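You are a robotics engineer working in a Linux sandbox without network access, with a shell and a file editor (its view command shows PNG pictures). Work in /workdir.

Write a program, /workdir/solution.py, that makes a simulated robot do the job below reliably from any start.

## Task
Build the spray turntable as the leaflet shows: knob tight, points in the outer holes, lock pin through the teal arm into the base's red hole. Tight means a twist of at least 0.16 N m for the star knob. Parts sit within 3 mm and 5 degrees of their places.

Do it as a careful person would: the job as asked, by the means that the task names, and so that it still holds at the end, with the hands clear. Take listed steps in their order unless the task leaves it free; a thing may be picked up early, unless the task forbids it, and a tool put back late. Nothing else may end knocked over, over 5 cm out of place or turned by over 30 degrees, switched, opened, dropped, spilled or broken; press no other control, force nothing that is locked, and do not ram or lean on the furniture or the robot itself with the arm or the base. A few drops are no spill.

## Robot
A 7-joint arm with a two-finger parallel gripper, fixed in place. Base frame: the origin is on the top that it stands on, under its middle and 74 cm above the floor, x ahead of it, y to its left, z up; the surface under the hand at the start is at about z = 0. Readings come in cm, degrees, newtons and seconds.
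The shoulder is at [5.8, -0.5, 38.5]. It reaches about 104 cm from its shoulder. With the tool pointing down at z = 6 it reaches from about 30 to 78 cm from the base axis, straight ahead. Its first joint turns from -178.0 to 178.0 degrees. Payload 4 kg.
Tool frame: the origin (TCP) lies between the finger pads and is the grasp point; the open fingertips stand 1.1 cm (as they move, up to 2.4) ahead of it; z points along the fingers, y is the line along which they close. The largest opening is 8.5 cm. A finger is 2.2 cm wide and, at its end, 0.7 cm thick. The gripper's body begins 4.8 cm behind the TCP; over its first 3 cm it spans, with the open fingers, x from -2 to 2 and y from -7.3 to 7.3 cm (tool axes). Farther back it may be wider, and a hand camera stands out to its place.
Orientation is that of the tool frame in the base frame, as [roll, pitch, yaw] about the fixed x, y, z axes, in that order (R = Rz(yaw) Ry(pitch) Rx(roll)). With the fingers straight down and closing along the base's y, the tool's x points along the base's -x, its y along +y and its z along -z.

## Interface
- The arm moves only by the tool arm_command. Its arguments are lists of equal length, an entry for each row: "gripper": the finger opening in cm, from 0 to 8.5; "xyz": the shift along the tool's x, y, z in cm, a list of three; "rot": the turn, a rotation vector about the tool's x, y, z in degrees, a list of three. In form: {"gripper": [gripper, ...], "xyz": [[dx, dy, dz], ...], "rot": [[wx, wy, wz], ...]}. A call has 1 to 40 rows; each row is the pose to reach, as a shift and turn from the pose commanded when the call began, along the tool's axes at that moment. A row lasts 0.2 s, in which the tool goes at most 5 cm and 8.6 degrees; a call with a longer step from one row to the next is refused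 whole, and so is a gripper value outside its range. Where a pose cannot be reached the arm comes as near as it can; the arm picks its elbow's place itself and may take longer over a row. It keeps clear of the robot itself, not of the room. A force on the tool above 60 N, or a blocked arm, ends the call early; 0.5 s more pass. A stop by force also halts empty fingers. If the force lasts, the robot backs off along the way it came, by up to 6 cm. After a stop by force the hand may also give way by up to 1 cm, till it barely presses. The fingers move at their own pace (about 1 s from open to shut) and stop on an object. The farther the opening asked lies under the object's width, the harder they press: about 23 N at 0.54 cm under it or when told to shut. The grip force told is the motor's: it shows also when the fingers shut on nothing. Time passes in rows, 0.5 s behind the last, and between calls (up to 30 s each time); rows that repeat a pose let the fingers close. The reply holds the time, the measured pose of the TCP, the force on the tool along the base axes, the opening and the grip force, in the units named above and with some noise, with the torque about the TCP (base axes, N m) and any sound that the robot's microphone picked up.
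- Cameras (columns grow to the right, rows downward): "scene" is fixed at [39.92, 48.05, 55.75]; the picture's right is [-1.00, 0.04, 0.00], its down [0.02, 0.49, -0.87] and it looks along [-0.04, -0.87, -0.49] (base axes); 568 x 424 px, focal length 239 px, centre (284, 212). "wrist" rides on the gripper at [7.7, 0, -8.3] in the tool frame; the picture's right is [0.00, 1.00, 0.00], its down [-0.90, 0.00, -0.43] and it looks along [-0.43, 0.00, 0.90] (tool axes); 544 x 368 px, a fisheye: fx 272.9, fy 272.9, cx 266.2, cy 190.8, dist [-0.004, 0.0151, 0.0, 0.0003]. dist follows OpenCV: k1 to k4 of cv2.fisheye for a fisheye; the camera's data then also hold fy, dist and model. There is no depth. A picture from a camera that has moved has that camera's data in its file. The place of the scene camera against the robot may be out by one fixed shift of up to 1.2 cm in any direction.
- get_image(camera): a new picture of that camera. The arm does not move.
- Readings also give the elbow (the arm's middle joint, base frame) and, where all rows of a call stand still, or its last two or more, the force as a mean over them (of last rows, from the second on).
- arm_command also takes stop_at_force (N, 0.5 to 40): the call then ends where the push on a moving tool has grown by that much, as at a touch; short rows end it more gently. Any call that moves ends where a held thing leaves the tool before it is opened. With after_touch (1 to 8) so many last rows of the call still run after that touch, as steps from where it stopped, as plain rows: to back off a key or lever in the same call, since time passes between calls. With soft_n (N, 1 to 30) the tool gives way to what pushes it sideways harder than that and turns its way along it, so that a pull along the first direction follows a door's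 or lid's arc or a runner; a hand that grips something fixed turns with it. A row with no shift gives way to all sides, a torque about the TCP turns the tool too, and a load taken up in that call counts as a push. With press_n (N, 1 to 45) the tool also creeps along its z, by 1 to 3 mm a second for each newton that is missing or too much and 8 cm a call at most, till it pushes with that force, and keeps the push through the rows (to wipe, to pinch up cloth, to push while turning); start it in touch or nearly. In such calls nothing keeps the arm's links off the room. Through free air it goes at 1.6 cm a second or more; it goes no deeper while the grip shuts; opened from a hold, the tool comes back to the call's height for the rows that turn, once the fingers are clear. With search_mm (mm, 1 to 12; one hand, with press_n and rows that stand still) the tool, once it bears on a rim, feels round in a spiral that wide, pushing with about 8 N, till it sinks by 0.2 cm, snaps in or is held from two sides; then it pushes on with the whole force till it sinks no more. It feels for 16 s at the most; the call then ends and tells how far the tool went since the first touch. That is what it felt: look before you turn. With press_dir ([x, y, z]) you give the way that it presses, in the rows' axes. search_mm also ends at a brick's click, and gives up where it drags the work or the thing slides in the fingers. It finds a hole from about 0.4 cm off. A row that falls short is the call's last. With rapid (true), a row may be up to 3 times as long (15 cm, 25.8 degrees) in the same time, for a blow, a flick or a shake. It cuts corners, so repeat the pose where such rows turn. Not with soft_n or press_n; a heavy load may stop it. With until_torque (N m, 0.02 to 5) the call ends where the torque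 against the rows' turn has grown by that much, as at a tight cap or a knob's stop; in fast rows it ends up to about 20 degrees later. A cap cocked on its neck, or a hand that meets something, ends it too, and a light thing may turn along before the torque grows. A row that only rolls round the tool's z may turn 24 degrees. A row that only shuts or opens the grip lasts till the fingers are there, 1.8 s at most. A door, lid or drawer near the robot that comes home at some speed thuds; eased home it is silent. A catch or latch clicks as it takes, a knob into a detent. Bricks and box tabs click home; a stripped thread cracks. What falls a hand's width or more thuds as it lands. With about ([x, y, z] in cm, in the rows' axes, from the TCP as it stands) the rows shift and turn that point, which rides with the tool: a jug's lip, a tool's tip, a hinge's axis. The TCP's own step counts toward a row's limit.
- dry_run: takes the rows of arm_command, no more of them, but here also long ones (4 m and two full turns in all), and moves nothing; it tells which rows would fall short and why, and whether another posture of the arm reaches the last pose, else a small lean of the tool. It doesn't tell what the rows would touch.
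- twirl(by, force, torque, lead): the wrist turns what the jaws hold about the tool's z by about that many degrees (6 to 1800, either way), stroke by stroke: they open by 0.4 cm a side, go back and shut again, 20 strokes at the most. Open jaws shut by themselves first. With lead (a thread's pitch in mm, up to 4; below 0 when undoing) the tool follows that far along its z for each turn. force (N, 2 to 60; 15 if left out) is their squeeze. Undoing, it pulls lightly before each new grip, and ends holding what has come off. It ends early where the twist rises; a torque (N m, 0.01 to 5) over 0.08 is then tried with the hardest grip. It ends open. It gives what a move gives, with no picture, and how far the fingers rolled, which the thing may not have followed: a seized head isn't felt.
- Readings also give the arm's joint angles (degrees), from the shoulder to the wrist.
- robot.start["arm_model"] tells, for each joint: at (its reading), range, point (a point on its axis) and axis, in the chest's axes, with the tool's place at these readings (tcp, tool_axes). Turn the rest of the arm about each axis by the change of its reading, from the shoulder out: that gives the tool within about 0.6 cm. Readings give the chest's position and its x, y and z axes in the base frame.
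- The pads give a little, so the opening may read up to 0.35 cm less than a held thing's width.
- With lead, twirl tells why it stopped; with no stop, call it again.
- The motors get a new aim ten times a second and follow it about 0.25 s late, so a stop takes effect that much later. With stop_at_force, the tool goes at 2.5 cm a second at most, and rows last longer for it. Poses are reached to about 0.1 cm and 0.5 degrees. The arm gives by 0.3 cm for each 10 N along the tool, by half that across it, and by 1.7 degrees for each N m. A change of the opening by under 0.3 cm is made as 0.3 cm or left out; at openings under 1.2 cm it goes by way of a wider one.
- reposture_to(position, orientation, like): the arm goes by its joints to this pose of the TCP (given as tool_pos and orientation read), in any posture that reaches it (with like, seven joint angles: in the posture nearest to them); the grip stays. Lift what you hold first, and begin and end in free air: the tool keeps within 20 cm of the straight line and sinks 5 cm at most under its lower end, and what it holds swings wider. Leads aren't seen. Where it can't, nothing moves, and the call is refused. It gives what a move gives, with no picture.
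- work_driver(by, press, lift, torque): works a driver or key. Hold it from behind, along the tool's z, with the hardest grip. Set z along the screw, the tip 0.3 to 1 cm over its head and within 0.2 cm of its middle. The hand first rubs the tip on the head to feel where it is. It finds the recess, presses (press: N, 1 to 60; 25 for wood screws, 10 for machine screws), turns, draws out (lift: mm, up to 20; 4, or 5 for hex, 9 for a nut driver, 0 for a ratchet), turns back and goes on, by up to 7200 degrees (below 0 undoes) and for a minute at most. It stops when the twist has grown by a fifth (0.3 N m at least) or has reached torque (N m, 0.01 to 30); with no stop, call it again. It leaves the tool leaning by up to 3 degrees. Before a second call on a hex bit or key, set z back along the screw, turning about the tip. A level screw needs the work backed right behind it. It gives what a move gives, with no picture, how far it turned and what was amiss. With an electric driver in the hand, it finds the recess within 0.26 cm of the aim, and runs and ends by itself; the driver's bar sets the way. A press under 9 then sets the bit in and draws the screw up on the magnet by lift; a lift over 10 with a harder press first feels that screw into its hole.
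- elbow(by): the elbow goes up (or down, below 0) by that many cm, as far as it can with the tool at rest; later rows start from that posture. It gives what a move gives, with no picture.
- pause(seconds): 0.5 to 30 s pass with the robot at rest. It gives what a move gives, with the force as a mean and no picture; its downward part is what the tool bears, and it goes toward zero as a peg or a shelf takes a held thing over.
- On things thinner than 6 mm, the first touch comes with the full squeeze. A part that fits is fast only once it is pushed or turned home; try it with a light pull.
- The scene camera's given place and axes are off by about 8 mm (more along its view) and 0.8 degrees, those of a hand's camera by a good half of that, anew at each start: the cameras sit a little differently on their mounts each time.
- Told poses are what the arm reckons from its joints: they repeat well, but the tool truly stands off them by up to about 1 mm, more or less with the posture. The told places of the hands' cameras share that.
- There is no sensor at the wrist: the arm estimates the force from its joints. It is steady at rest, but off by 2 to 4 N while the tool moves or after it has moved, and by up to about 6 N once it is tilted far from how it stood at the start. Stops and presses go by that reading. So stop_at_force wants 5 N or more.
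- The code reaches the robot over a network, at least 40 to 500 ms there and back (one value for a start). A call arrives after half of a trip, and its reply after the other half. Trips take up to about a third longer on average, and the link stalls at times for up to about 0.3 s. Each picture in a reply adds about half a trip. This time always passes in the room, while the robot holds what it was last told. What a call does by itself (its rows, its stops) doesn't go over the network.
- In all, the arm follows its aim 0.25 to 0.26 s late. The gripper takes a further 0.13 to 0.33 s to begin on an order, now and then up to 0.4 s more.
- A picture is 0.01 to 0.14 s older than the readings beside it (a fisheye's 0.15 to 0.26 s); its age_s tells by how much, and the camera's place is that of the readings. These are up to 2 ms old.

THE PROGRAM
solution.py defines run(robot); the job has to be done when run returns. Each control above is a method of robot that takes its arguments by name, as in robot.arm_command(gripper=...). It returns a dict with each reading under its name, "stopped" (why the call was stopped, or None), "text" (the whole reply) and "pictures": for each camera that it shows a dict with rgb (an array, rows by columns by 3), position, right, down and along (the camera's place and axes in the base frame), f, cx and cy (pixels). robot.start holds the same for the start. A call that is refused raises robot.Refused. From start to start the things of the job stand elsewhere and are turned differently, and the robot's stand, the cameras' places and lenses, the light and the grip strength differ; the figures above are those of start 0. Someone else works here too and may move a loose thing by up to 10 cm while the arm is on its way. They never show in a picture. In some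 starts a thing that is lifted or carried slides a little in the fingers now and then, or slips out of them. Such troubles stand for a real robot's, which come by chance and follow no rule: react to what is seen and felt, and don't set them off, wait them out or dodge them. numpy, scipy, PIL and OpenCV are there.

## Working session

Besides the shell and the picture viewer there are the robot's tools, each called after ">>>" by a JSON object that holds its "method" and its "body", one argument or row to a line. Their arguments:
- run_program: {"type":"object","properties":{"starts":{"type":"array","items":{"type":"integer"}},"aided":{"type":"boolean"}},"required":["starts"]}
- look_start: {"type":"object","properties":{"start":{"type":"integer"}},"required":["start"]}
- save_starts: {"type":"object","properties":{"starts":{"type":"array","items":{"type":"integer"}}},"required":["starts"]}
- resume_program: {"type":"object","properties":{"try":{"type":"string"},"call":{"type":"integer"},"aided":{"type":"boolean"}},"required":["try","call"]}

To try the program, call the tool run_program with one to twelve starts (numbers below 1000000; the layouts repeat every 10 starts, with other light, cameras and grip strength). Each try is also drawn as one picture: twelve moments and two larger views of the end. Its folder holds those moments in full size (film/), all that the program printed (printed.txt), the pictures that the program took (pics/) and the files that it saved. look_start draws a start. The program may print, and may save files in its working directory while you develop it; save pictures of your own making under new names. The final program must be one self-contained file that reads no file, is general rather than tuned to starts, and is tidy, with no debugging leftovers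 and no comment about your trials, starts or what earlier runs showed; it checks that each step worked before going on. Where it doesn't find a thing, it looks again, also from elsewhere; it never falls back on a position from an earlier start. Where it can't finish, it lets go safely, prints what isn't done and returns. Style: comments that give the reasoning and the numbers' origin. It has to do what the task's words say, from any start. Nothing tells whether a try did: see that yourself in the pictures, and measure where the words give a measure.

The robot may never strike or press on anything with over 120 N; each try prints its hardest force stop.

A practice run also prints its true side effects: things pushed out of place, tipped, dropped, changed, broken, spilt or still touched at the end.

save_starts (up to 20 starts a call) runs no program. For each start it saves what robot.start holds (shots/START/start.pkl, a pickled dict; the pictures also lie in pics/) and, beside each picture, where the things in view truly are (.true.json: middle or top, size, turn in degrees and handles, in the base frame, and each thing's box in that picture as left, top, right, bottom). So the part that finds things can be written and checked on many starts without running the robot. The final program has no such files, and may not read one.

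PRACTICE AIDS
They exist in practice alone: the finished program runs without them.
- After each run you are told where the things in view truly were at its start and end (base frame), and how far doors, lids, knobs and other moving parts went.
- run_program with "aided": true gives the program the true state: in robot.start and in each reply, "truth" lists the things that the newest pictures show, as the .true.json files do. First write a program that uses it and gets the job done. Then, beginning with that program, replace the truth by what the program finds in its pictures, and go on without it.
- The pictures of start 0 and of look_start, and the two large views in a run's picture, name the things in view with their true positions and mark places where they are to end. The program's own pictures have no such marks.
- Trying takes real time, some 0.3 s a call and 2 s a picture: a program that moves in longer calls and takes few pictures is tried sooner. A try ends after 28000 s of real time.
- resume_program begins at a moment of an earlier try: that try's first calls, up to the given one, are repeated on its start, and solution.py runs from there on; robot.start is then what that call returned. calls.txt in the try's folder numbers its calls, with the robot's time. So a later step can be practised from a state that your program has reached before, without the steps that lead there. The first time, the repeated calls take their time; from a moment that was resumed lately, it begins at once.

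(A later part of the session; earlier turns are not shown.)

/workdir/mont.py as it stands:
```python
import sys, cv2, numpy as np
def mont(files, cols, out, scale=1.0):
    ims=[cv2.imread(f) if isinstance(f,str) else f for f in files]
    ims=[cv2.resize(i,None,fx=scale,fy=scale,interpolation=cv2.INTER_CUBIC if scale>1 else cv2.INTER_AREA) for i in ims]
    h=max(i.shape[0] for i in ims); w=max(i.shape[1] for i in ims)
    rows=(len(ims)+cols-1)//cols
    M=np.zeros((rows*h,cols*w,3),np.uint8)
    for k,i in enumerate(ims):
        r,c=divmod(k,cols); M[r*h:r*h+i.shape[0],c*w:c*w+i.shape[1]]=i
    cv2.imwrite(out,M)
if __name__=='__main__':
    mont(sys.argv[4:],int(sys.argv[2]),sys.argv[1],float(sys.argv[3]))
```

```bash
cd /workdir && ls && cat src/a_shapes.py
```

```text
dev
lg.sh
mont.py
pics
pk.py
runs
shots
solution.py
src
start0
t1.py
t10.py
t11.py
t12.py
t13.py
t14.py
t15.py
t2.py
t3.py
t4.py
t5.py
t6.py
t7.py
t8.py
t9.py
tv.py
v
"""Build the spray turntable in the leaflet's order.

The hand camera finds every part by its colour and outline, and looks again before each grip
and each fit. A box model of the work place picks grips and ways that touch nothing. Each step
is checked by what the fingers feel and by a picture; a step that fails is done again from a
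fresh survey. Lengths are in cm, angles in degrees.
"""
import copy
import itertools

import cv2
import numpy as np
from scipy.spatial.transform import Rotation


class Setback(Exception):
    """A step did not work; the message says what was seen or felt."""


# ---------------------------------------------------------------------------------------------
# Poses. The jaws always close along a level line, so five numbers place the hand or a thing:
# x, y, z, heading and lean. The axes are forward, left and up; a lean raises the forward axis.
# The hand's forward axis points to its camera, and its up axis away from the fingertips.

UP = np.array([0.0, 0.0, 1.0])
AS_TOOL = np.diag([1.0, -1.0, -1.0])


def wrap(angle):
    return (angle + 180) % 360 - 180


def level(heading):
    a = np.radians(heading)
    return np.stack([np.cos(a), np.sin(a), 0 * a], -1)


def axes(pose):
    lean = np.radians(pose[..., 4:])
    ahead = level(pose[..., 3])
    return np.stack([ahead * np.cos(lean) + UP * np.sin(lean), level(pose[..., 3] + 90),
                     UP * np.cos(lean) - ahead * np.sin(lean)], -1)


def pose_of(place, frame):
    heading = np.degrees(np.arctan2(-frame[0, 1], frame[1, 1]))
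    return np.array([*place, heading, np.degrees(np.arctan2(frame[2, 0], frame[2, 2]))])


def to_world(pose, points):
    return np.asarray(points, float) @ axes(pose).swapaxes(-1, -2) + pose[..., None, :3]


def to_local(pose, points):
    return (points - pose[:3]) @ axes(pose)


def moved(pose, ahead=0.0, left=0.0, up=0.0, turn=0.0, lean=0.0):
    shift = ahead * level(pose[3]) + left * level(pose[3] + 90) + up * UP
    return pose + [*shift, turn, lean]


def flipped(pose):
    """The same place for a thing that looks alike from both ends."""
    return np.array([*pose[:3], pose[3] + 180, -pose[4]])


def hold_of(hand, pose):
    """A thing's pose as the hand sees it."""
    return np.array([*to_local(hand, pose[:3]), wrap(pose[3] - hand[3]), pose[4] - hand[4]])


def carried(hand, hold):
    return np.concatenate([to_world(hand, [hold[:3]])[..., 0, :], hand[..., 3:] + hold[3:]], -1)


def hand_for(pose, hold):
    """The hand's pose that brings a thing, so held, to this pose."""
    hand = np.array([0, 0, 0, *(pose[3:] - hold[3:])])
    hand[:3] = pose[:3] - axes(hand) @ hold[:3]
    return hand


def apart(a, b):
    return np.linalg.norm(a[..., :2] - b[..., :2], axis=-1)


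# ---------------------------------------------------------------------------------------------
# Shapes. A box is its middle, its half sizes and the radius of its upright corners. An edge is
# a row of points, each with its direction, its outward normal and the depth of the wall below.

def box(x0, x1, y0, y1, z0, z1, corner=0.0):
    low, high = np.sort([[x0, y0, z0], [x1, y1, z1]], 0)
    return np.array([*(high + low) / 2, *(high - low) / 2, corner])


def drum(radius, z0, z1, x=0.0, y=0.0):
    return box(x - radius, x + radius, y - radius, y + radius, z0, z1, radius)


def box_distance(b, points):
    q = np.abs(points - b[:3]) - b[3:6]
    x, y, z = q[..., 0] + b[6], q[..., 1] + b[6], q[..., 2]
    flat = np.hypot(np.maximum(x, 0), np.maximum(y, 0)) + np.minimum(np.maximum(x, y), 0) - b[6]
    return np.hypot(np.maximum(flat, 0), np.maximum(z, 0)) + np.minimum(np.maximum(flat, z), 0)


def box_skin(b, step):
    """Points on a box's surface, at most about a step apart."""
    ticks = [np.linspace(-1, 1, int(np.ceil(2 * half / step)) + 1) for half in b[3:6]]
    q = np.array([p for p in itertools.product(*ticks) if max(map(abs, p)) == 1])
    if b[6]:
        q[:, :2] /= np.maximum(np.linalg.norm(q[:, :2], axis=1, keepdims=True), 1)
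    return b[:3] + q * b[3:6]


def line(a, b, count, wall=0.0):
    """A straight edge; seen from above, its thing lies to the left of the way from a to b."""
    a, b = np.array(a, float), np.array(b, float)
    way = (b - a) / np.linalg.norm(b - a)
    points = a + (np.arange(count)[:, None] + 0.5) / count * (b - a)
    return np.hstack([points, np.tile([*way, *np.cross(way, UP), wall], (count, 1))])


def circle(radius, z, count, wall=0.0, x=0.0, hole=False):
    a = np.arange(count) * 360 / count
    points = level(a) * np.reshape(radius, (-1, 1)) + [x, 0, z]
    ways = np.roll(points, -1, 0) - np.roll(points, 1, 0)
    ways *= (-1 if hole else 1) / np.linalg.norm(ways, axis=1, keepdims=True)
    return np.hstack([points, ways, np.cross(ways, UP), np.full((count, 1), wall)])


def rectangle(half_x, half_y, z, counts, wall):
    c = [(-half_x, -half_y, z), (half_x, -half_y, z), (half_x, half_y, z), (-half_x, half_y, z)]
    return np.vstack([line(c[k], c[(k + 1) % 4], counts[k % 2], wall) for k in range(4)])


def lathe(*profile):
    """Points on a convex body of revolution with this (radius, z) profile."""
    return np.vstack([circle(radius, z, 36)[:, :3] for radius, z in profile])


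def straddle(edge, *gaps):
    """Pairs of spots, one inside and one outside of an edge."""
    return np.vstack([np.hstack([edge[:, :3] - gap * edge[:, 6:9], edge[:, :3] + gap * edge[:, 6:9]])
                      for gap in gaps])


class Model:
    """What a kind of thing looks like, what room it takes and how it is gripped.

    boxes: its bulk. edges, hulls: its crisp edges and its round, convex bodies.
    spots: by paint, pairs of spots of which the first has that paint and the second has not.
    rests: how it can lie, as (height over its support, lean, lowest and highest such support).
    period: the turn after which it looks the same, 0 if it is round. grain: the search step.
    width: across the grip. bite: how far the fingertips should reach past its origin.
    """

    def __init__(self, name, boxes, edges=(), hulls=(), spots=None, rests=(), period=0, grain=1.0,
                 width=0.0, bite=0.0):
        self.name, self.boxes, self.hulls, self.spots = name, boxes, hulls, spots
        self.edges = np.vstack([np.empty((0, 10)), *edges])
        self.rests, self.period, self.grain = rests, period, grain
        self.width, self.bite = width, bite
        self.skin = np.vstack([box_skin(b, 1.7) for b in boxes]) if width else None


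# All sizes of the job's things are measured from close pictures of the hand camera. The origin
# of a part is where it is gripped; that of the other things is on the table.

HOLE = 0.41                        # radius of the holes for the pin and the points
RED_HOLE, OUTER_HOLE = 5.5, 15.0   # their distances from the spindle
DISC_TOP, HUB_TOP, CROSS_TOP, STUD_TOP = 1.5, 3.2, 6.3, 8.1

BASE = Model(
    "base", [drum(8.5, 0, DISC_TOP), drum(2.2, DISC_TOP, HUB_TOP), drum(1.0, HUB_TOP, 6.75),
             drum(0.4, 6.75, STUD_TOP)],
    [circle(8.5, DISC_TOP, 120, 1.05), circle(1.2, DISC_TOP, 24, x=RED_HOLE),
     circle(HOLE, DISC_TOP, 8, x=RED_HOLE)],
    spots={"dark": straddle(circle(8.5, 1.2, 18), 0.6, 1.5, 3.0),
           "red": straddle(circle(1.5, DISC_TOP, 8, x=RED_HOLE), 0.7)},
    rests=[(0, 0, 0, 0)], period=360, grain=1.5)

BOARD = Model(
    "bearing board", [box(-8, 8, -7, 7, 0, 0.7)] + [
        box(x - 1.1, x + 1.1, y - 2, y + 2, 0.7, 1.6) for x in (-4, 4) for y in (-3.6, 3.6)],
    [rectangle(8, 7, 0.7, (20, 20), 0.7)],
    spots={"wood": straddle(rectangle(8, 7, 0.6, (6, 6), 0), 0.4, 1.0)},
    rests=[(0, 0, 0, 0)], period=180, grain=1.2)

BLOCK = Model(
    "point block", [box(-8.5, 8.5, -6, 6, 0, 2.4)], [rectangle(8.5, 6, 2.4, (20, 16), 2.4)],
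    spots={"warm": straddle(rectangle(8.5, 6, 1.6, (6, 5), 0), 0.6, 1.4)},
    rests=[(0, 0, 0, 0)], period=180, grain=1.2)


def ring_model(name, radius, thickness, bite, **paints):
    top = thickness / 2
    spots = [straddle(circle(radius, top / 2, 16), 0.14, 0.35),
             straddle(circle(1.04, top / 2, 12, hole=True), 0.35)]
    return Model(name, [drum(radius, -top, top)],
                 [circle(radius, top, 48, thickness), circle(1.04, top, 32, thickness, hole=True)],
                 spots={"contrast": np.vstack(spots), **paints}, rests=[(top, 0, 0, 7)], grain=0.3,
                 width=2 * radius, bite=top + bite)


# The rails leave 0.9 cm under a ring, so the fingertips can reach 0.6 cm below it. The washer
# is set down on the cross, where they can't: it is gripped less deep.
RACE = ring_model("bearing race", 1.98, 0.4, 0.6)
CAGE = ring_model("roller cage", 1.94, 0.5, 0.6, gold=straddle(circle(2.3, 0, 23), 0.6))
NYLON = ring_model("nylon washer", 2.2, 0.4, 0.25)


def arm_model(name, paint, bore_height, holes):
    rim = rectangle(17, 2, 0.9, (56, 6), 1.8)
    edges = [rim[np.abs(rim[:, 0]) > 2.4], circle(1.04, bore_height, 24)]
    edges += [circle(HOLE, 0.9, 12, x=side * x) for x in holes for side in (1, -1)]
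    return Model(name, [box(-17, 17, -2, 2, -0.9, 0.9)], edges,
                 spots={paint: straddle(rectangle(17, 2, 0.6, (10, 3), 0), 0.6, 1.5)},
                 rests=[(0.9, 0, 0, 2.5)], period=180, grain=1.2, width=4.0, bite=0.7)


TEAL = arm_model("teal arm", "teal", 0.0, (RED_HOLE, 11, OUTER_HOLE))
WOOD = arm_model("wooden arm", "wood", 0.9, (11, OUTER_HOLE))

KNOB_DROP, PIN_DROP, PEG_DROP = 2.2, 6.7, 2.1   # from the origin down to the lower end

KNOB = Model(
    "star knob", [drum(2.35, -0.6, 0.6), drum(1.25, -KNOB_DROP, -0.6)],
    [circle(2.2 + 0.15 * np.cos(np.arange(72) * np.pi / 6), 0.25, 72, 0.5)],
    spots={"dark": straddle(circle(2.2, 0, 16), 0.4, 1.2)},
    rests=[(KNOB_DROP, 0, 0, 7)], period=60, grain=0.5, width=4.68, bite=0.8)

PIN = Model(
    "lock pin", [drum(0.9, -1.1, 1.2), drum(0.37, -PIN_DROP, -1.1)],
    hulls=[lathe((0.9, -1.1), (0.9, 0.8), (0.6, 1.2)), lathe((0.37, -1.1), (0.37, -PIN_DROP + 0.2), (0.2, -PIN_DROP))],
    spots={"red": np.vstack([straddle(circle(r, z, 6), gap) for r, z, gap in
                             ((1.1, -0.8, 0.5), (1.1, 0.7, 0.5), (1.0, 0, 0.9))])},
    rests=[(PIN_DROP - 2.0, 0, 2.3, 2.5), (0.98, 85, 0, 7)], grain=0.4, width=1.8, bite=1.0)

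POINT = Model(
    "painting point", [drum(1.2, -0.6, 1.2), drum(0.7, 1.2, 3.4), drum(0.35, -PEG_DROP, -0.6)],
    hulls=[lathe((1.2, -0.6), (1.2, 0.6), (0.15, 3.4)), lathe((0.35, -0.6), (0.35, -PEG_DROP))],
    spots={"orange": np.vstack([straddle(circle(r, z, 6), gap) for r, z, gap in
                                ((1.3, -0.4, 0.4), (1.3, 0.5, 0.4), (1.0, 1.7, 0.6), (1.0, 2.8, 0.95),
                                 (1.0, -1.6, 0.95))])},
    rests=[(0.6, 0, 2.3, 7), (PEG_DROP, 0, 0, 2), (1.33, 111, 0, 7)], grain=0.4, width=2.4, bite=0.45)

# The leaflet is an A3 sheet on a prop, with its origin in the middle of its lower edge. Its
# boxes are 1.5 cm too large, as it is only found roughly. The wall is somewhere behind it.
SHEET = np.array([-13.4, 0, 26.5])


def sheet_spots():
    def spot(across, rise):
        return [*(SHEET * rise + [0, across, 0])]

    pairs = []
    for gap in (1.5, 3.5):
        pairs += [spot(y, gap / 25) + [gap, y, 0] for y in np.linspace(-17, 17, 10)]
        pairs += [spot(y, 1 - gap / 25) + spot(y, 1 + gap / 25) for y in np.linspace(-17, 17, 5)]
        pairs += [spot(s * (20 - gap), r) + spot(s * (21 + gap), r) for s in (1, -1) for r in np.linspace(0.1, 0.9, 7)]
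    return np.array(pairs + [spot(y, r) + [5, y, 0] for y in np.linspace(-15, 15, 5) for r in (0.3, 0.5, 0.7)])


LEAFLET = Model(
    "leaflet", [box(-21, 1.5 + SHEET[0] * k / 8, -22.5, 22.5, 0, 1.5 + SHEET[2] * (k + 1) / 8)
                for k in range(8)] + [box(-60, -22, -150, 150, 0, 150)],
    spots={"print": sheet_spots()})

# The robot's own stand: foot, plate, column and pole.
STAND = Model("stand", [drum(13, 0, 6), box(-9, 12, -14, 21, 6, 10), drum(5, 10, 45, 6, 0),
                        drum(3, 10, 100, -5.5, 17)])


def tip_reach(opening):
    """How far the fingertips stand ahead of the TCP: the fingers swing on links as they shut."""
    return float(np.interp(opening, [0, 2.4, 4, 5.5, 7, 8.5], [2.42, 2.4, 2.26, 2.01, 1.64, 1.12]))


def finger_model(opening):
    """The palm and both fingers with their links, and the edges of the pads as the hand camera sees them."""
    y, tip = opening / 2, -tip_reach(opening)
    boxes, edges, spots = [box(-3.8, 3.8, -4.3, 4.3, 7.8, 14)], [], []
    for s in (1, -1):
        inner, outer, end, root = s * (y + 0.02), s * (y + 0.67), tip + 0.31, tip + 3.72
        boxes += [box(-1.1, 1.1, inner, outer, tip, root),
                  box(-1.1, 1.1, outer, s * (y + 1.5), tip + 1, root),
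                  box(-1.4, 1.4, s * max(y - 0.1, 0), s * (y + 3.2), root, tip + 6),
                  box(-2, 2, s * min(y, 1.6), s * min(y + 4.6, 7.3), tip + 6, tip + 11)]
        # The pad's corner is rounded, so its side ends 0.3 cm short of the tip.
        edges += [line((1.1, inner + s * 0.1, end), (1.1, outer - s * 0.1, end), 8),
                  line((0.7, inner, tip), (-0.8, inner, tip), 10),
                  line((-1.1, inner, end + 0.4), (-1.1, inner, root - 0.2), 14),
                  line((1.1, outer, end + 0.1), (1.1, outer, end + 0.7), 5),
                  line((1.1, inner + s * 0.25, root), (1.1, outer - s * 0.1, root), 5)]
        for gap in (0.08, 0.2):
            spots += [[-1.1, inner + s * gap, z, -1.1, inner - s * gap, z] for z in (tip + 1, tip + 2.5)]
            spots += [[1.1 - gap, inner + s * w, end + gap, 1.1 + gap, inner + s * w, end - gap]
                      for w in (0.15, 0.4)]
    return Model("fingers", boxes, edges, spots={"shade": np.array(spots)}, width=8.5)


class Thing:
    def __init__(self, model, pose=None):
        self.model, self.pose = model, pose
        self.fitted = False

    def distance(self, points):
        local = to_local(self.pose, points)
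        return np.min([box_distance(b, local) for b in self.model.boxes], 0)


def support(things, points):
    """The height of what a small thing would lie on at these places."""
    height = np.zeros(len(points))
    for thing in things:
        if thing.model in (BASE, BOARD, BLOCK, TEAL, WOOD):
            local = to_local(thing.pose, points) * [1, 1, 0]
            for b in thing.model.boxes[:1 if thing.model is BASE else None]:
                over = box_distance(b, local + UP * b[2]) < 0
                height[over] = np.maximum(height[over], thing.pose[2] + b[2] + b[5])
    return height
```

```bash
cd /workdir && cat src/b_vision.py
```

```text
# ---------------------------------------------------------------------------------------------
# Pictures.

# The hand camera's nominal place and axes (right, down, along) on the hand, as the robot tells.
CAMERA_PLACE = np.array([7.68, 0, 8.25])
CAMERA_AXES = np.array([[0, -1, 0], [-0.9027, 0, 0.4303], [-0.4303, 0, -0.9027]]).T


def ramp(value, none, full):
    return np.clip((value - none) / (full - none), 0, 1)


class View:
    """One picture with its camera. The mount (a shift and a turn) corrects the told camera."""

    def __init__(self, picture, mount=np.zeros(6)):
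        self.picture = picture
        told = np.array([picture["right"], picture["down"], picture["along"]]).T
        self.told = Rotation.from_matrix(told).as_matrix()
        frame = self.told @ CAMERA_AXES.T
        self.hand = pose_of(picture["position"] - frame @ CAMERA_PLACE, frame)
        self.set_mount(mount)
        rgb = cv2.GaussianBlur(picture["rgb"].astype(np.float32), (0, 0), 0.7) + 4
        rows, columns = np.indices(rgb.shape[:2])
        # The fisheye's picture is black beyond about 63 degrees from its axis.
        radius = np.hypot(columns - picture["cx"], rows - picture["cy"]) / picture["f"]
        self.hidden = np.uint8((radius > 1.09) & ("dist" in picture))
        self.hidden[[0, -1]] = self.hidden[:, [0, -1]] = 1
        self.rgb = rgb / self.white(rgb)
        self.paints = self.sort_paints()

    def set_mount(self, mount):
        self.place = self.picture["position"] + self.told @ mount[:3]
        self.axes = self.told @ Rotation.from_rotvec(np.radians(mount[3:])).as_matrix()
        return self

    def white(self, rgb):
        """The table is neutral and the brightest large thing in reach: it shows the light."""
        reach = [level(a) * r for a in range(0, 360, 2) for r in range(20, 85)]
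        column, row, seen = self.pixels(np.array(reach))
        colours = rgb[row[seen], column[seen]] if seen.sum() > 100 else rgb.reshape(-1, 3)
        bright = colours[:, 2] >= np.median(colours[:, 2])
        return np.median(colours[bright], 0)

    def sort_paints(self):
        """Maps from 0 to 1. Colour ratios don't change with the light; each limit lies midway
        between the ratios of the things that it has to tell apart."""
        r, g, b = np.log(self.rgb).transpose(2, 0, 1)
        red, blue, light = r - g, b - g, (r + g + b) / 3
        warm = ramp(blue, -0.09, -0.18)
        detail = np.abs(light - cv2.GaussianBlur(light, (0, 0), 2.5))
        return {"teal": ramp(red, -0.2, -0.35),
                "warm": warm,
                "wood": warm * ramp(red, 0.5, 0.35),
                "gold": ramp(blue, -0.38, -0.5) * ramp(red, 0.32, 0.22),
                "orange": ramp(red, 0.35, 0.52) * ramp(blue, -0.33, -0.5),
                "red": ramp(red, 0.25, 0.5) * ramp(blue + 0.5 * red, -0.05, 0.1),
                "dark": ramp(light, -0.3, -0.45) * ramp(blue, -0.13, -0.06) * ramp(abs(red), 0.3, 0.2),
                "shade": ramp(light, -0.3, -0.8),
                "print": ramp(cv2.GaussianBlur(detail, (0, 0), 4), 0.012, 0.035),
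                "contrast": self.rgb}

    def project(self, points):
        q = (points - self.place) @ self.axes
        lens = self.picture
        if "dist" in lens:
            off_axis = np.hypot(q[..., 0], q[..., 1]) + 1e-9
            angle = np.arctan2(off_axis, q[..., 2])
            scale = angle * np.polyval([*lens["dist"][::-1], 1], angle ** 2) / off_axis
        else:
            scale = 1 / np.maximum(q[..., 2], 1e-3)
        return q[..., :2] * scale[..., None] * [lens["f"], lens.get("fy", lens["f"])] + [lens["cx"], lens["cy"]]

    def pixels(self, points):
        last = np.array(self.hidden.shape[::-1]) - 1
        uv = np.clip(np.rint(self.project(points)), 0, last).astype(int)
        return uv[..., 0], uv[..., 1], self.hidden[uv[..., 1], uv[..., 0]] == 0

    def hide(self, pose, boxes, margin=2):
        """Mark what these boxes cover in the picture as unknown."""
        for b in boxes:
            points = to_world(pose, box_skin(b, max(b[3:6]) / 2))
            points = points[(points - self.place) @ self.axes[:, 2] > 0.5]
            if len(points) > 2:
                hull = cv2.convexHull(np.int32(np.clip(self.project(points), -3000, 3000)))
                cv2.fillConvexPoly(self.hidden, hull, 1)
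                cv2.polylines(self.hidden, [hull], True, 1, 2 * margin)

    def outline(self, model, pose, covers):
        """Points of the model that should show as edges, and their normals in the picture."""
        def pixel(points):
            return self.project(to_world(pose, points))

        top, way, out, wall = np.split(model.edges, [3, 6, 9], 1)
        foot = top - wall * UP
        way = pixel(top + 0.01 * way) - pixel(top)
        # A wall that faces the camera ends at its foot; its top blurs into that unless it is tall.
        facing = (np.sum(out * (to_local(pose, self.place) - top), 1) > 0) & (wall[:, 0] > 0)
        (du, dv), (wu, wv) = (pixel(foot) - pixel(top)).T, way.T
        crisp = ~facing | (np.abs(du * wv - dv * wu) > 3 * np.hypot(wu, wv))
        points, ways = [top[crisp], foot[facing]], [way[crisp], way[facing]]
        hulls = [cv2.convexHull(np.float32(pixel(body)), returnPoints=False)[:, 0] for body in model.hulls]
        for body, hull in zip(model.hulls, hulls):
            loop = body[[*hull, hull[0]]]
            run = np.cumsum([0, *np.linalg.norm(np.diff(pixel(loop), axis=0), axis=1)])
            at = np.arange(0.5, run[-1] - 0.5, 2.0)
            here, onward = (np.stack([np.interp(s, run, c) for c in loop.T], 1) for s in (at, at + 0.4))
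            free = np.ones(len(at), bool)
            for other, corners in zip(model.hulls, hulls):
                if other is not body:
                    polygon = np.float32(pixel(other[corners]))
                    free &= [cv2.pointPolygonTest(polygon, tuple(p), True) < -1.5 for p in pixel(here)]
            points.append(here[free])
            ways.append((pixel(onward) - pixel(here))[free])
        points, ways = np.vstack(points), np.vstack(ways)
        world = to_world(pose, points)
        seen = self.pixels(world)[2]
        sight = self.place - world
        sight /= np.linalg.norm(sight, axis=1, keepdims=True)
        rays = world[:, None] + sight[:, None] * np.arange(0.6, 12, 0.5)[:, None]
        for thing in covers:
            seen &= thing.distance(rays).min(1) > 0.1
        normals = ways[:, ::-1] * [1, -1] / (np.linalg.norm(ways, axis=1, keepdims=True) + 1e-12)
        return points[seen], normals[seen]

    def edge_offsets(self, pixels, normals, reach):
        """How far along each normal the best edge within reach lies; NaN where there is none."""
        if not len(pixels):
            return np.empty(0)
        steps = np.arange(-reach - 1, reach + 1.01, 0.25)
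        across = pixels[:, None] + steps[:, None] * normals[:, None]
        beside = normals[:, None, ::-1] * [1, -1]
        profile = np.mean([cv2.remap(self.rgb, np.float32(across + k * beside), None, cv2.INTER_CUBIC,
                                     borderMode=cv2.BORDER_REPLICATE) for k in (-1, 0, 1)], 0)
        slope = np.linalg.norm(profile[:, 4:] - profile[:, :-4], axis=-1)
        before, at, after, steps = slope[:, :-2], slope[:, 1:-1], slope[:, 2:], steps[3:-3]
        # A step of 2.5 % of the table's brightness per pixel stands clear of the cameras' grain.
        peaks = (at >= before) & (at > after) & (at > 0.025)
        merit = peaks * np.sqrt(at) * np.exp(-0.5 * (steps / reach) ** 2)
        best = np.arange(len(merit)), merit.argmax(1)
        bend = np.minimum(before[best] - 2 * at[best] + after[best], -1e-9)
        return np.where(merit[best] > 0, steps[best[1]] + 0.125 * (before[best] - after[best]) / bend, np.nan)


def likeness(model, poses, views):
    """From 0 to 1: how well the paints in the pictures agree with the model at each pose."""
    if len(poses) > 4000:
        return np.concatenate([likeness(model, part, views) for part in np.array_split(poses, 2)])
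    total, count, spots = np.zeros(len(poses)), np.zeros(len(poses)), 0
    for paint, pairs in model.spots.items():
        points = to_world(poses, pairs.reshape(-1, 3))
        spots += len(pairs)
        for view in views:
            column, row, seen = view.pixels(points)
            values = view.paints[paint][row, column]
            step = values[:, ::2] - values[:, 1::2]
            if paint == "contrast":
                step = ramp(np.linalg.norm(step, axis=-1), 0.04, 0.2)
            seen = seen[:, ::2] & seen[:, 1::2]
            total += (step * seen).sum(1)
            count += seen.sum(1)
    # A thing of which little is in view earns little.
    return total / np.maximum(count, 0.55 * spots)


def polish(model, pose, views, steps):
    """Climb to the best likeness nearby, by these steps (see moved) and then by finer ones."""
    moves = np.array(list(itertools.product(*[(0, -s, s) if s else (0,) for s in steps])))
    for scale in (1, 1, 0.5, 0.5, 0.25):
        poses = np.array([moved(pose, *move) for move in moves * scale])
        scores = likeness(model, poses, views)
        pose = poses[scores.argmax()]
    return scores.max(), pose


def search(model, views, middle, radius, others):
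    """The likeliest poses of the model within a radius, best first, as (likeness, pose)."""
    ticks = np.arange(-int(radius / model.grain), int(radius / model.grain) + 1) * model.grain
    places = np.stack(np.meshgrid(ticks, ticks, [0.0]), -1).reshape(-1, 3)
    places = places[np.linalg.norm(places, axis=1) <= radius] + [*middle[:2], 0]
    floor = support(others, places) if model.width else np.zeros(len(places))
    if model in (TEAL, WOOD):
        floor[:] = 0
    found = []
    for height, lean, lowest, highest in model.rests:
        seeds = (places + (floor + height)[:, None] * UP)[(floor >= lowest) & (floor <= highest)]
        for thing in others:
            if not thing.fitted or thing.model in (POINT, PIN, KNOB, NYLON):
                if bool(thing.model.width) == bool(model.width):
                    seeds = seeds[apart(seeds, thing.pose) > 1.8]
            if thing.model in (STAND, LEAFLET):
                seeds = seeds[thing.distance(seeds) > -0.5]
        period = 360 if lean else model.period
        turn = 10 if model.grain > 1 else 20
        paint = next(iter(model.spots))
        if paint != "contrast":
            # Only places with some of the paint about them are worth the full test.
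            about = seeds[:, None] + model.spots[paint][::4, :3].clip(-2.5, 2.5) * [1, 1, 0]
            hits = np.zeros(len(seeds))
            for view in views:
                column, row, seen = view.pixels(about)
                hits = np.maximum(hits, (view.paints[paint][row, column] * seen).mean(1))
            seeds = seeds[hits > 0.25]
        poses = np.array([[*seed, heading, lean] for seed in seeds for heading in range(0, period or 1, turn)])
        scores = likeness(model, poses, views) if len(poses) else np.zeros(1)
        for _ in range(3):
            if scores.max() > 0.15:
                best = poses[scores.argmax()]
                step = model.grain / 2
                found.append(polish(model, best, views, (step, step, 0, turn / 3 * bool(period), 0)))
                scores[apart(poses, best) < 3 * model.grain + 1] = 0
    return sorted(found, key=lambda pair: -pair[0])


def find_leaflet(views, base):
    """The leaflet stands near the work and faces it."""
    poses = np.array([[*(base[:3] + level(side) * distance), side + 180 + turn, 0]
                      for distance in np.arange(11, 45, 2.0) for side in np.arange(0, 360, 120 / distance)
                      for turn in range(-72, 73, 8)])
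    scores = likeness(LEAFLET, poses, views)
    return polish(LEAFLET, poses[scores.argmax()], views, (1.5, 1.5, 0, 5, 0))


def settle(scene, spread, covers=(), reaches=(5, 3, 2, 1.5)):
    """Fit models to the edges in pictures.

    scene(q) lists (view, model, pose) for the unknowns q, which are expected within their spread
    of 0. Returns q and the share of the visible outline that lies within a pixel of an edge.
    """
    q, spread = np.zeros(len(spread)), np.maximum(spread, 1e-4)
    for reach in reaches:
        marks, sought = [], 0
        for view, model, pose in scene(q):
            points, normals = view.outline(model, pose, covers)
            pixels = view.project(to_world(pose, points))
            offsets = view.edge_offsets(pixels, normals, reach)
            found = ~np.isnan(offsets)
            marks.append((points[found], normals[found], (np.sum(pixels * normals, 1) + offsets)[found]))
            sought += len(points)

        def misfit(q):
            return np.concatenate([np.sum(view.project(to_world(pose, points)) * normals, 1) - edge
                                   for (view, _, pose), (points, normals, edge) in zip(scene(q), marks)])

        error = misfit(q)
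        if len(error) < 12:
            return q, 0.0
        slopes = np.stack([misfit(q + step) - error for step in np.eye(len(q)) * 1e-3], 1) * 1e3
        for _ in range(5):
            # Neighbouring edge points err together, so the outline counts as a dozen readings
            # of 0.35 px for each picture. Stray edges are weighted down.
            weight = 100 * len(marks) / len(error) / (1 + (error / max(0.4, reach / 4)) ** 2)
            step = -np.linalg.solve(slopes.T * weight @ slopes + np.diag(spread ** -2.0),
                                    slopes.T @ (weight * error) + q / spread ** 2)
            q, error = q + step, error + slopes @ step
    return q, np.sum(np.abs(error) < 1) / sought


def fit(model, pose, views, spread, covers=()):
    q, share = settle(lambda q: [(view, model, moved(pose, *q)) for view in views], spread, covers)
    return moved(pose, *q), share


def calibrate(views, openings, base):
    """The hand camera's true mount. The pads, which ride with it, fix its place; the base, seen
    from afar at several headings, fixes its turn."""
    fingers = [finger_model(opening) for opening in openings]
    # A shift of the camera looks like the opposite shift of the fingers.
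    ticks = np.arange(-1.3, 1.31, 0.07)
    shifts = np.array(list(itertools.product(ticks, ticks, np.arange(-1.8, 1.81, 0.3))))
    scores = sum(likeness(model, view.hand - np.pad(shifts @ view.told.T, ((0, 0), (0, 2))), [view])
                 for view, model in zip(views, fingers))
    rough = np.array([*shifts[scores.argmax()], 0, 0, 0])

    def pads(q):
        return [(copy.copy(view).set_mount(rough + q[:6]), model, view.hand) for view, model in zip(views, fingers)]

    def pads_and_base(q):
        return pads(q) + [(view, BASE, moved(base, q[6], q[7], 0, q[8])) for view, _, _ in pads(q)]

    q, share = settle(pads, [0.4, 0.4, 0.6, 0.5, 0.5, 0.5], reaches=(5, 4, 3, 2))
    rough = rough + q
    base = polish(BASE, base, [view.set_mount(rough) for view in views], (0.5, 0.5, 0, 5, 0))[1]
    q, _ = settle(pads_and_base, [0.4, 0.4, 0.4, 0.8, 0.8, 0.8, 1, 1, 10], reaches=(6, 4, 3, 2, 1.5, 1.5))
    return rough + q[:6], share
```

```bash
cd /workdir && cat dev/m1.py && cat dev/e7.py && cat tv.py && ls dev runs
```

```text
import numpy as np, cv2, pickle, time
from scipy.spatial.transform import Rotation as Rot
np.set_printoptions(precision=2,suppress=True,linewidth=160)
UP=np.array([0,0,1.])
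def wrap(a): return (a+180)%360-180
def unit(a): return np.array([np.cos(np.radians(a)),np.sin(np.radians(a)),0])
def frame(h,t=0):
    s,c=np.sin(np.radians(t)),np.cos(np.radians(t)); x=unit(h)*c+UP*s; z=unit(h)*s-UP*c
    return np.c_[x,np.cross(z,x),z]
def tip(o): return float(np.interp(o,[0,2.4,4,5.5,7,8.5],[2.42,2.4,2.26,2.01,1.64,1.12]))
SH=np.array([6,0,38.5])
def bearing(p): return np.degrees(np.arctan2(p[1],p[0]-6))
def reach(p,R): return np.linalg.norm(p-30.95*R[:,2]-SH)
class Arm:
    def __init__(s, robot):
        s.r = robot; s.last = robot.start; s.grip = 8.5; s.n=0; s.T={}
        for t in robot.start['truth']: s.T.setdefault(t['name'],[]).append(t)
    @property
    def p(s): return np.array(s.last['tool_pos'], float)
    @property
    def R(s): return Rot.from_euler('xyz',s.last['orientation'],degrees=True).as_matrix()
    def hl(s):
        R=s.R; h=np.degrees(np.arctan2(R[0,1],-R[1,1])); return h, np.degrees(np.arctan2(R[2,0],-R[2,2]))
    def rows(s,poses,tag='',**kw):
        for i in range(0,len(poses),40):
            P=poses[i:i+40]; p,R=s.p,s.R
            s.last=s.r.arm_command(gripper=[s.grip]*len(P),xyz=[(R.T@(a-p)).tolist() for a,b in P],rot=[Rot.from_matrix(R.T@b).as_rotvec(degrees=True).tolist() for a,b in P],**kw)
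            if s.last['stopped']: break
        s.log(tag,s.p-poses[-1][0]); return s.last
    def log(s,tag,err=''):
        r=s.last; extra=[l for l in r['text'].split('\n') if not l.startswith(('time_s','tool_pos','orient','contact_f','moment','opening','finger_f','joint','elbow','chest'))]
        print(f"{r['time_s']:.0f} {tag} p{s.p} e{err} F{r['contact_force']} M{r['moment']} o{r['opening']} f{r['finger_force']} j{np.round(r['joint angles']).astype(int)}",extra or '')
    def go(s,p,h=None,t=None,grip=None,step=3.5,tag='go',**kw):
        if grip is not None: s.grip=grip
        h0,t0=s.hl(); p0=s.p; p=np.array(p,float); h=h0 if h is None else h; t=t0 if t is None else t
        h0=bearing(p0)+wrap(h0-bearing(p0)); h=bearing(p)+wrap(h-bearing(p))
        if abs(wrap(h-h0))<20: h=h0+wrap(h-h0)
        n=int(max(1,np.ceil(np.linalg.norm(p-p0)/step),np.ceil(np.hypot(h-h0,t-t0)/7.5)))
        return s.rows([(p0+(p-p0)*k/n,frame(h0+(h-h0)*k/n,t0+(t-t0)*k/n)) for k in range(1,n+1)],tag,**kw)
    def jaws(s,g):
        s.grip=g; s.last=s.r.arm_command(gripper=[g],xyz=[[0,0,0]],rot=[[0,0,0]]); s.log('jaws')
    def pic(s,name,cam='wrist'):
        r=s.r.get_image(camera=cam); r['state']={k:v for k,v in s.last.items() if k not in('pictures','truth')}
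        s.n+=1; pickle.dump(r,open(f'{s.n:03d}_{name}.pkl','wb')); s.truth=r['truth']; return r
    def true(s,name,near=None):
        L=[t for t in s.truth if t['name']==name]
        if near is not None: L.sort(key=lambda t:np.linalg.norm(np.array(t['centre'])[:2]-near[:2]))
        return L[0] if L else None
def run(robot):
    a=Arm(robot); T=a.T; t0=time.time(); a.log=lambda *x:None
    pickle.dump(robot.start,open('000_start.pkl','wb'))
    B=np.array(T['turntable base'][0]['centre']); B[2]=0; pb=bearing(B)
    R=a.R; a.rows([(a.p+UP*(max(36,a.p[2])-a.p[2])*k/4,R) for k in range(1,5)])
    def eul(h,t): return Rot.from_matrix(frame(h,t)).as_euler('xyz',degrees=True).tolist()
    a.last=robot.reposture_to(position=(B+UP*35).tolist(),orientation=eul(pb,10),like=[pb,25,0,90,0,65,0])
    print('home',a.last['time_s'],a.last['joint angles'])
    def still(): a.rows([(a.p,a.R)]*2)
    for dh,g in ((0,8.5),(60,5.5),(-60,2.4)):
        a.go(B+UP*35,pb+dh,10,grip=g); a.jaws(g); a.pic('survey'); print(a.last['joint angles']); [T.setdefault(t['name'],[]).append(t) for t in a.truth]
    a.grip=5.2
    L=[('race',T['bearing race'][0]),('nylon',T['nylon washer'][0]),('knob',T['star knob'][0]),('point',min(T['painting point'],key=lambda t:t['centre'][2]))]
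    for n,o in L:
        G=np.array(o['centre']); h=bearing(G); G[2]=11.5 if n in('knob','point') else 8.5
        t=next(t for t in (0,5,-5,10,-10,15,-15,20,25,30,35) if 27<reach(G,frame(h,t))<70 and reach(G+UP*8,frame(h,t))<71)
        a.go([*a.p[:2],max(18,a.p[2])]); a.go([*G[:2],18],h,t); a.go(G,h,t); still(); a.pic(n)
    a.go([*a.p[:2],18]); a.go(B+UP*18,pb,0); still(); a.pic('base'); a.pic('scene','scene')
    print('real',time.time()-t0,'sim',a.last['time_s'])
import pickle,glob,time,sys
for f in ('a_shapes','b_vision'): exec(open(f'src/{f}.py').read())
from mont import mont
np.set_printoptions(precision=2,suppress=True,linewidth=170)
NAMES={'turntable base':(BASE,-4.1),'lower cross arm':(TEAL,0),'upper cross arm':(WOOD,0),'bearing race':(RACE,0),'roller cage':(CAGE,0),'nylon washer':(NYLON,0),'star knob':(KNOB,.8),'lock pin':(PIN,2.7),'painting point':(POINT,-.7),'point block':(BLOCK,-1.2),'bearing board':(BOARD,-.8)}
def truth(L):
    T=[]
    for t in L:
        if t['name'] in NAMES:
            m,dz=NAMES[t['name']]; p=np.array([*t['centre'],t['yaw'],0.]); p[2]+=dz
            if abs(t.get('tilt',0))>40: p[4]=t['tilt']; p[2]-=dz
            if not any(x.model is m and apart(x.pose,p)<.5 for x in T): T.append(Thing(m,p))
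    return T
def draw(v,things,covers=(),S=1):
    im=v.picture['rgb'][...,::-1].copy(); im[v.hidden>0]=im[v.hidden>0]*.6+[80,0,0]
    im=cv2.resize(im,None,fx=S,fy=S,interpolation=cv2.INTER_CUBIC)
    for m,p in things:
        P,n=v.outline(m,p,covers)
        for q in (v.project(to_world(p,P))+.5)*S-.5: cv2.circle(im,(int(round(q[0])),int(round(q[1]))),int(S>2),(0,255,0),-1)
    return im
def ld(f): return pickle.load(open(f,'rb'))
dev:
base.py
e1.py
e2.py
e3.py
e4.py
e5.py
e6.py
e7.py
m1.py
vis0.py

runs:
002_start1
003_start0
004_start0
005_start0
006_start0
007_start0
008_start0
009_start20
009_start21
009_start22
009_start23
009_start24
009_start25
009_start26
009_start27
009_start28
009_start29
```

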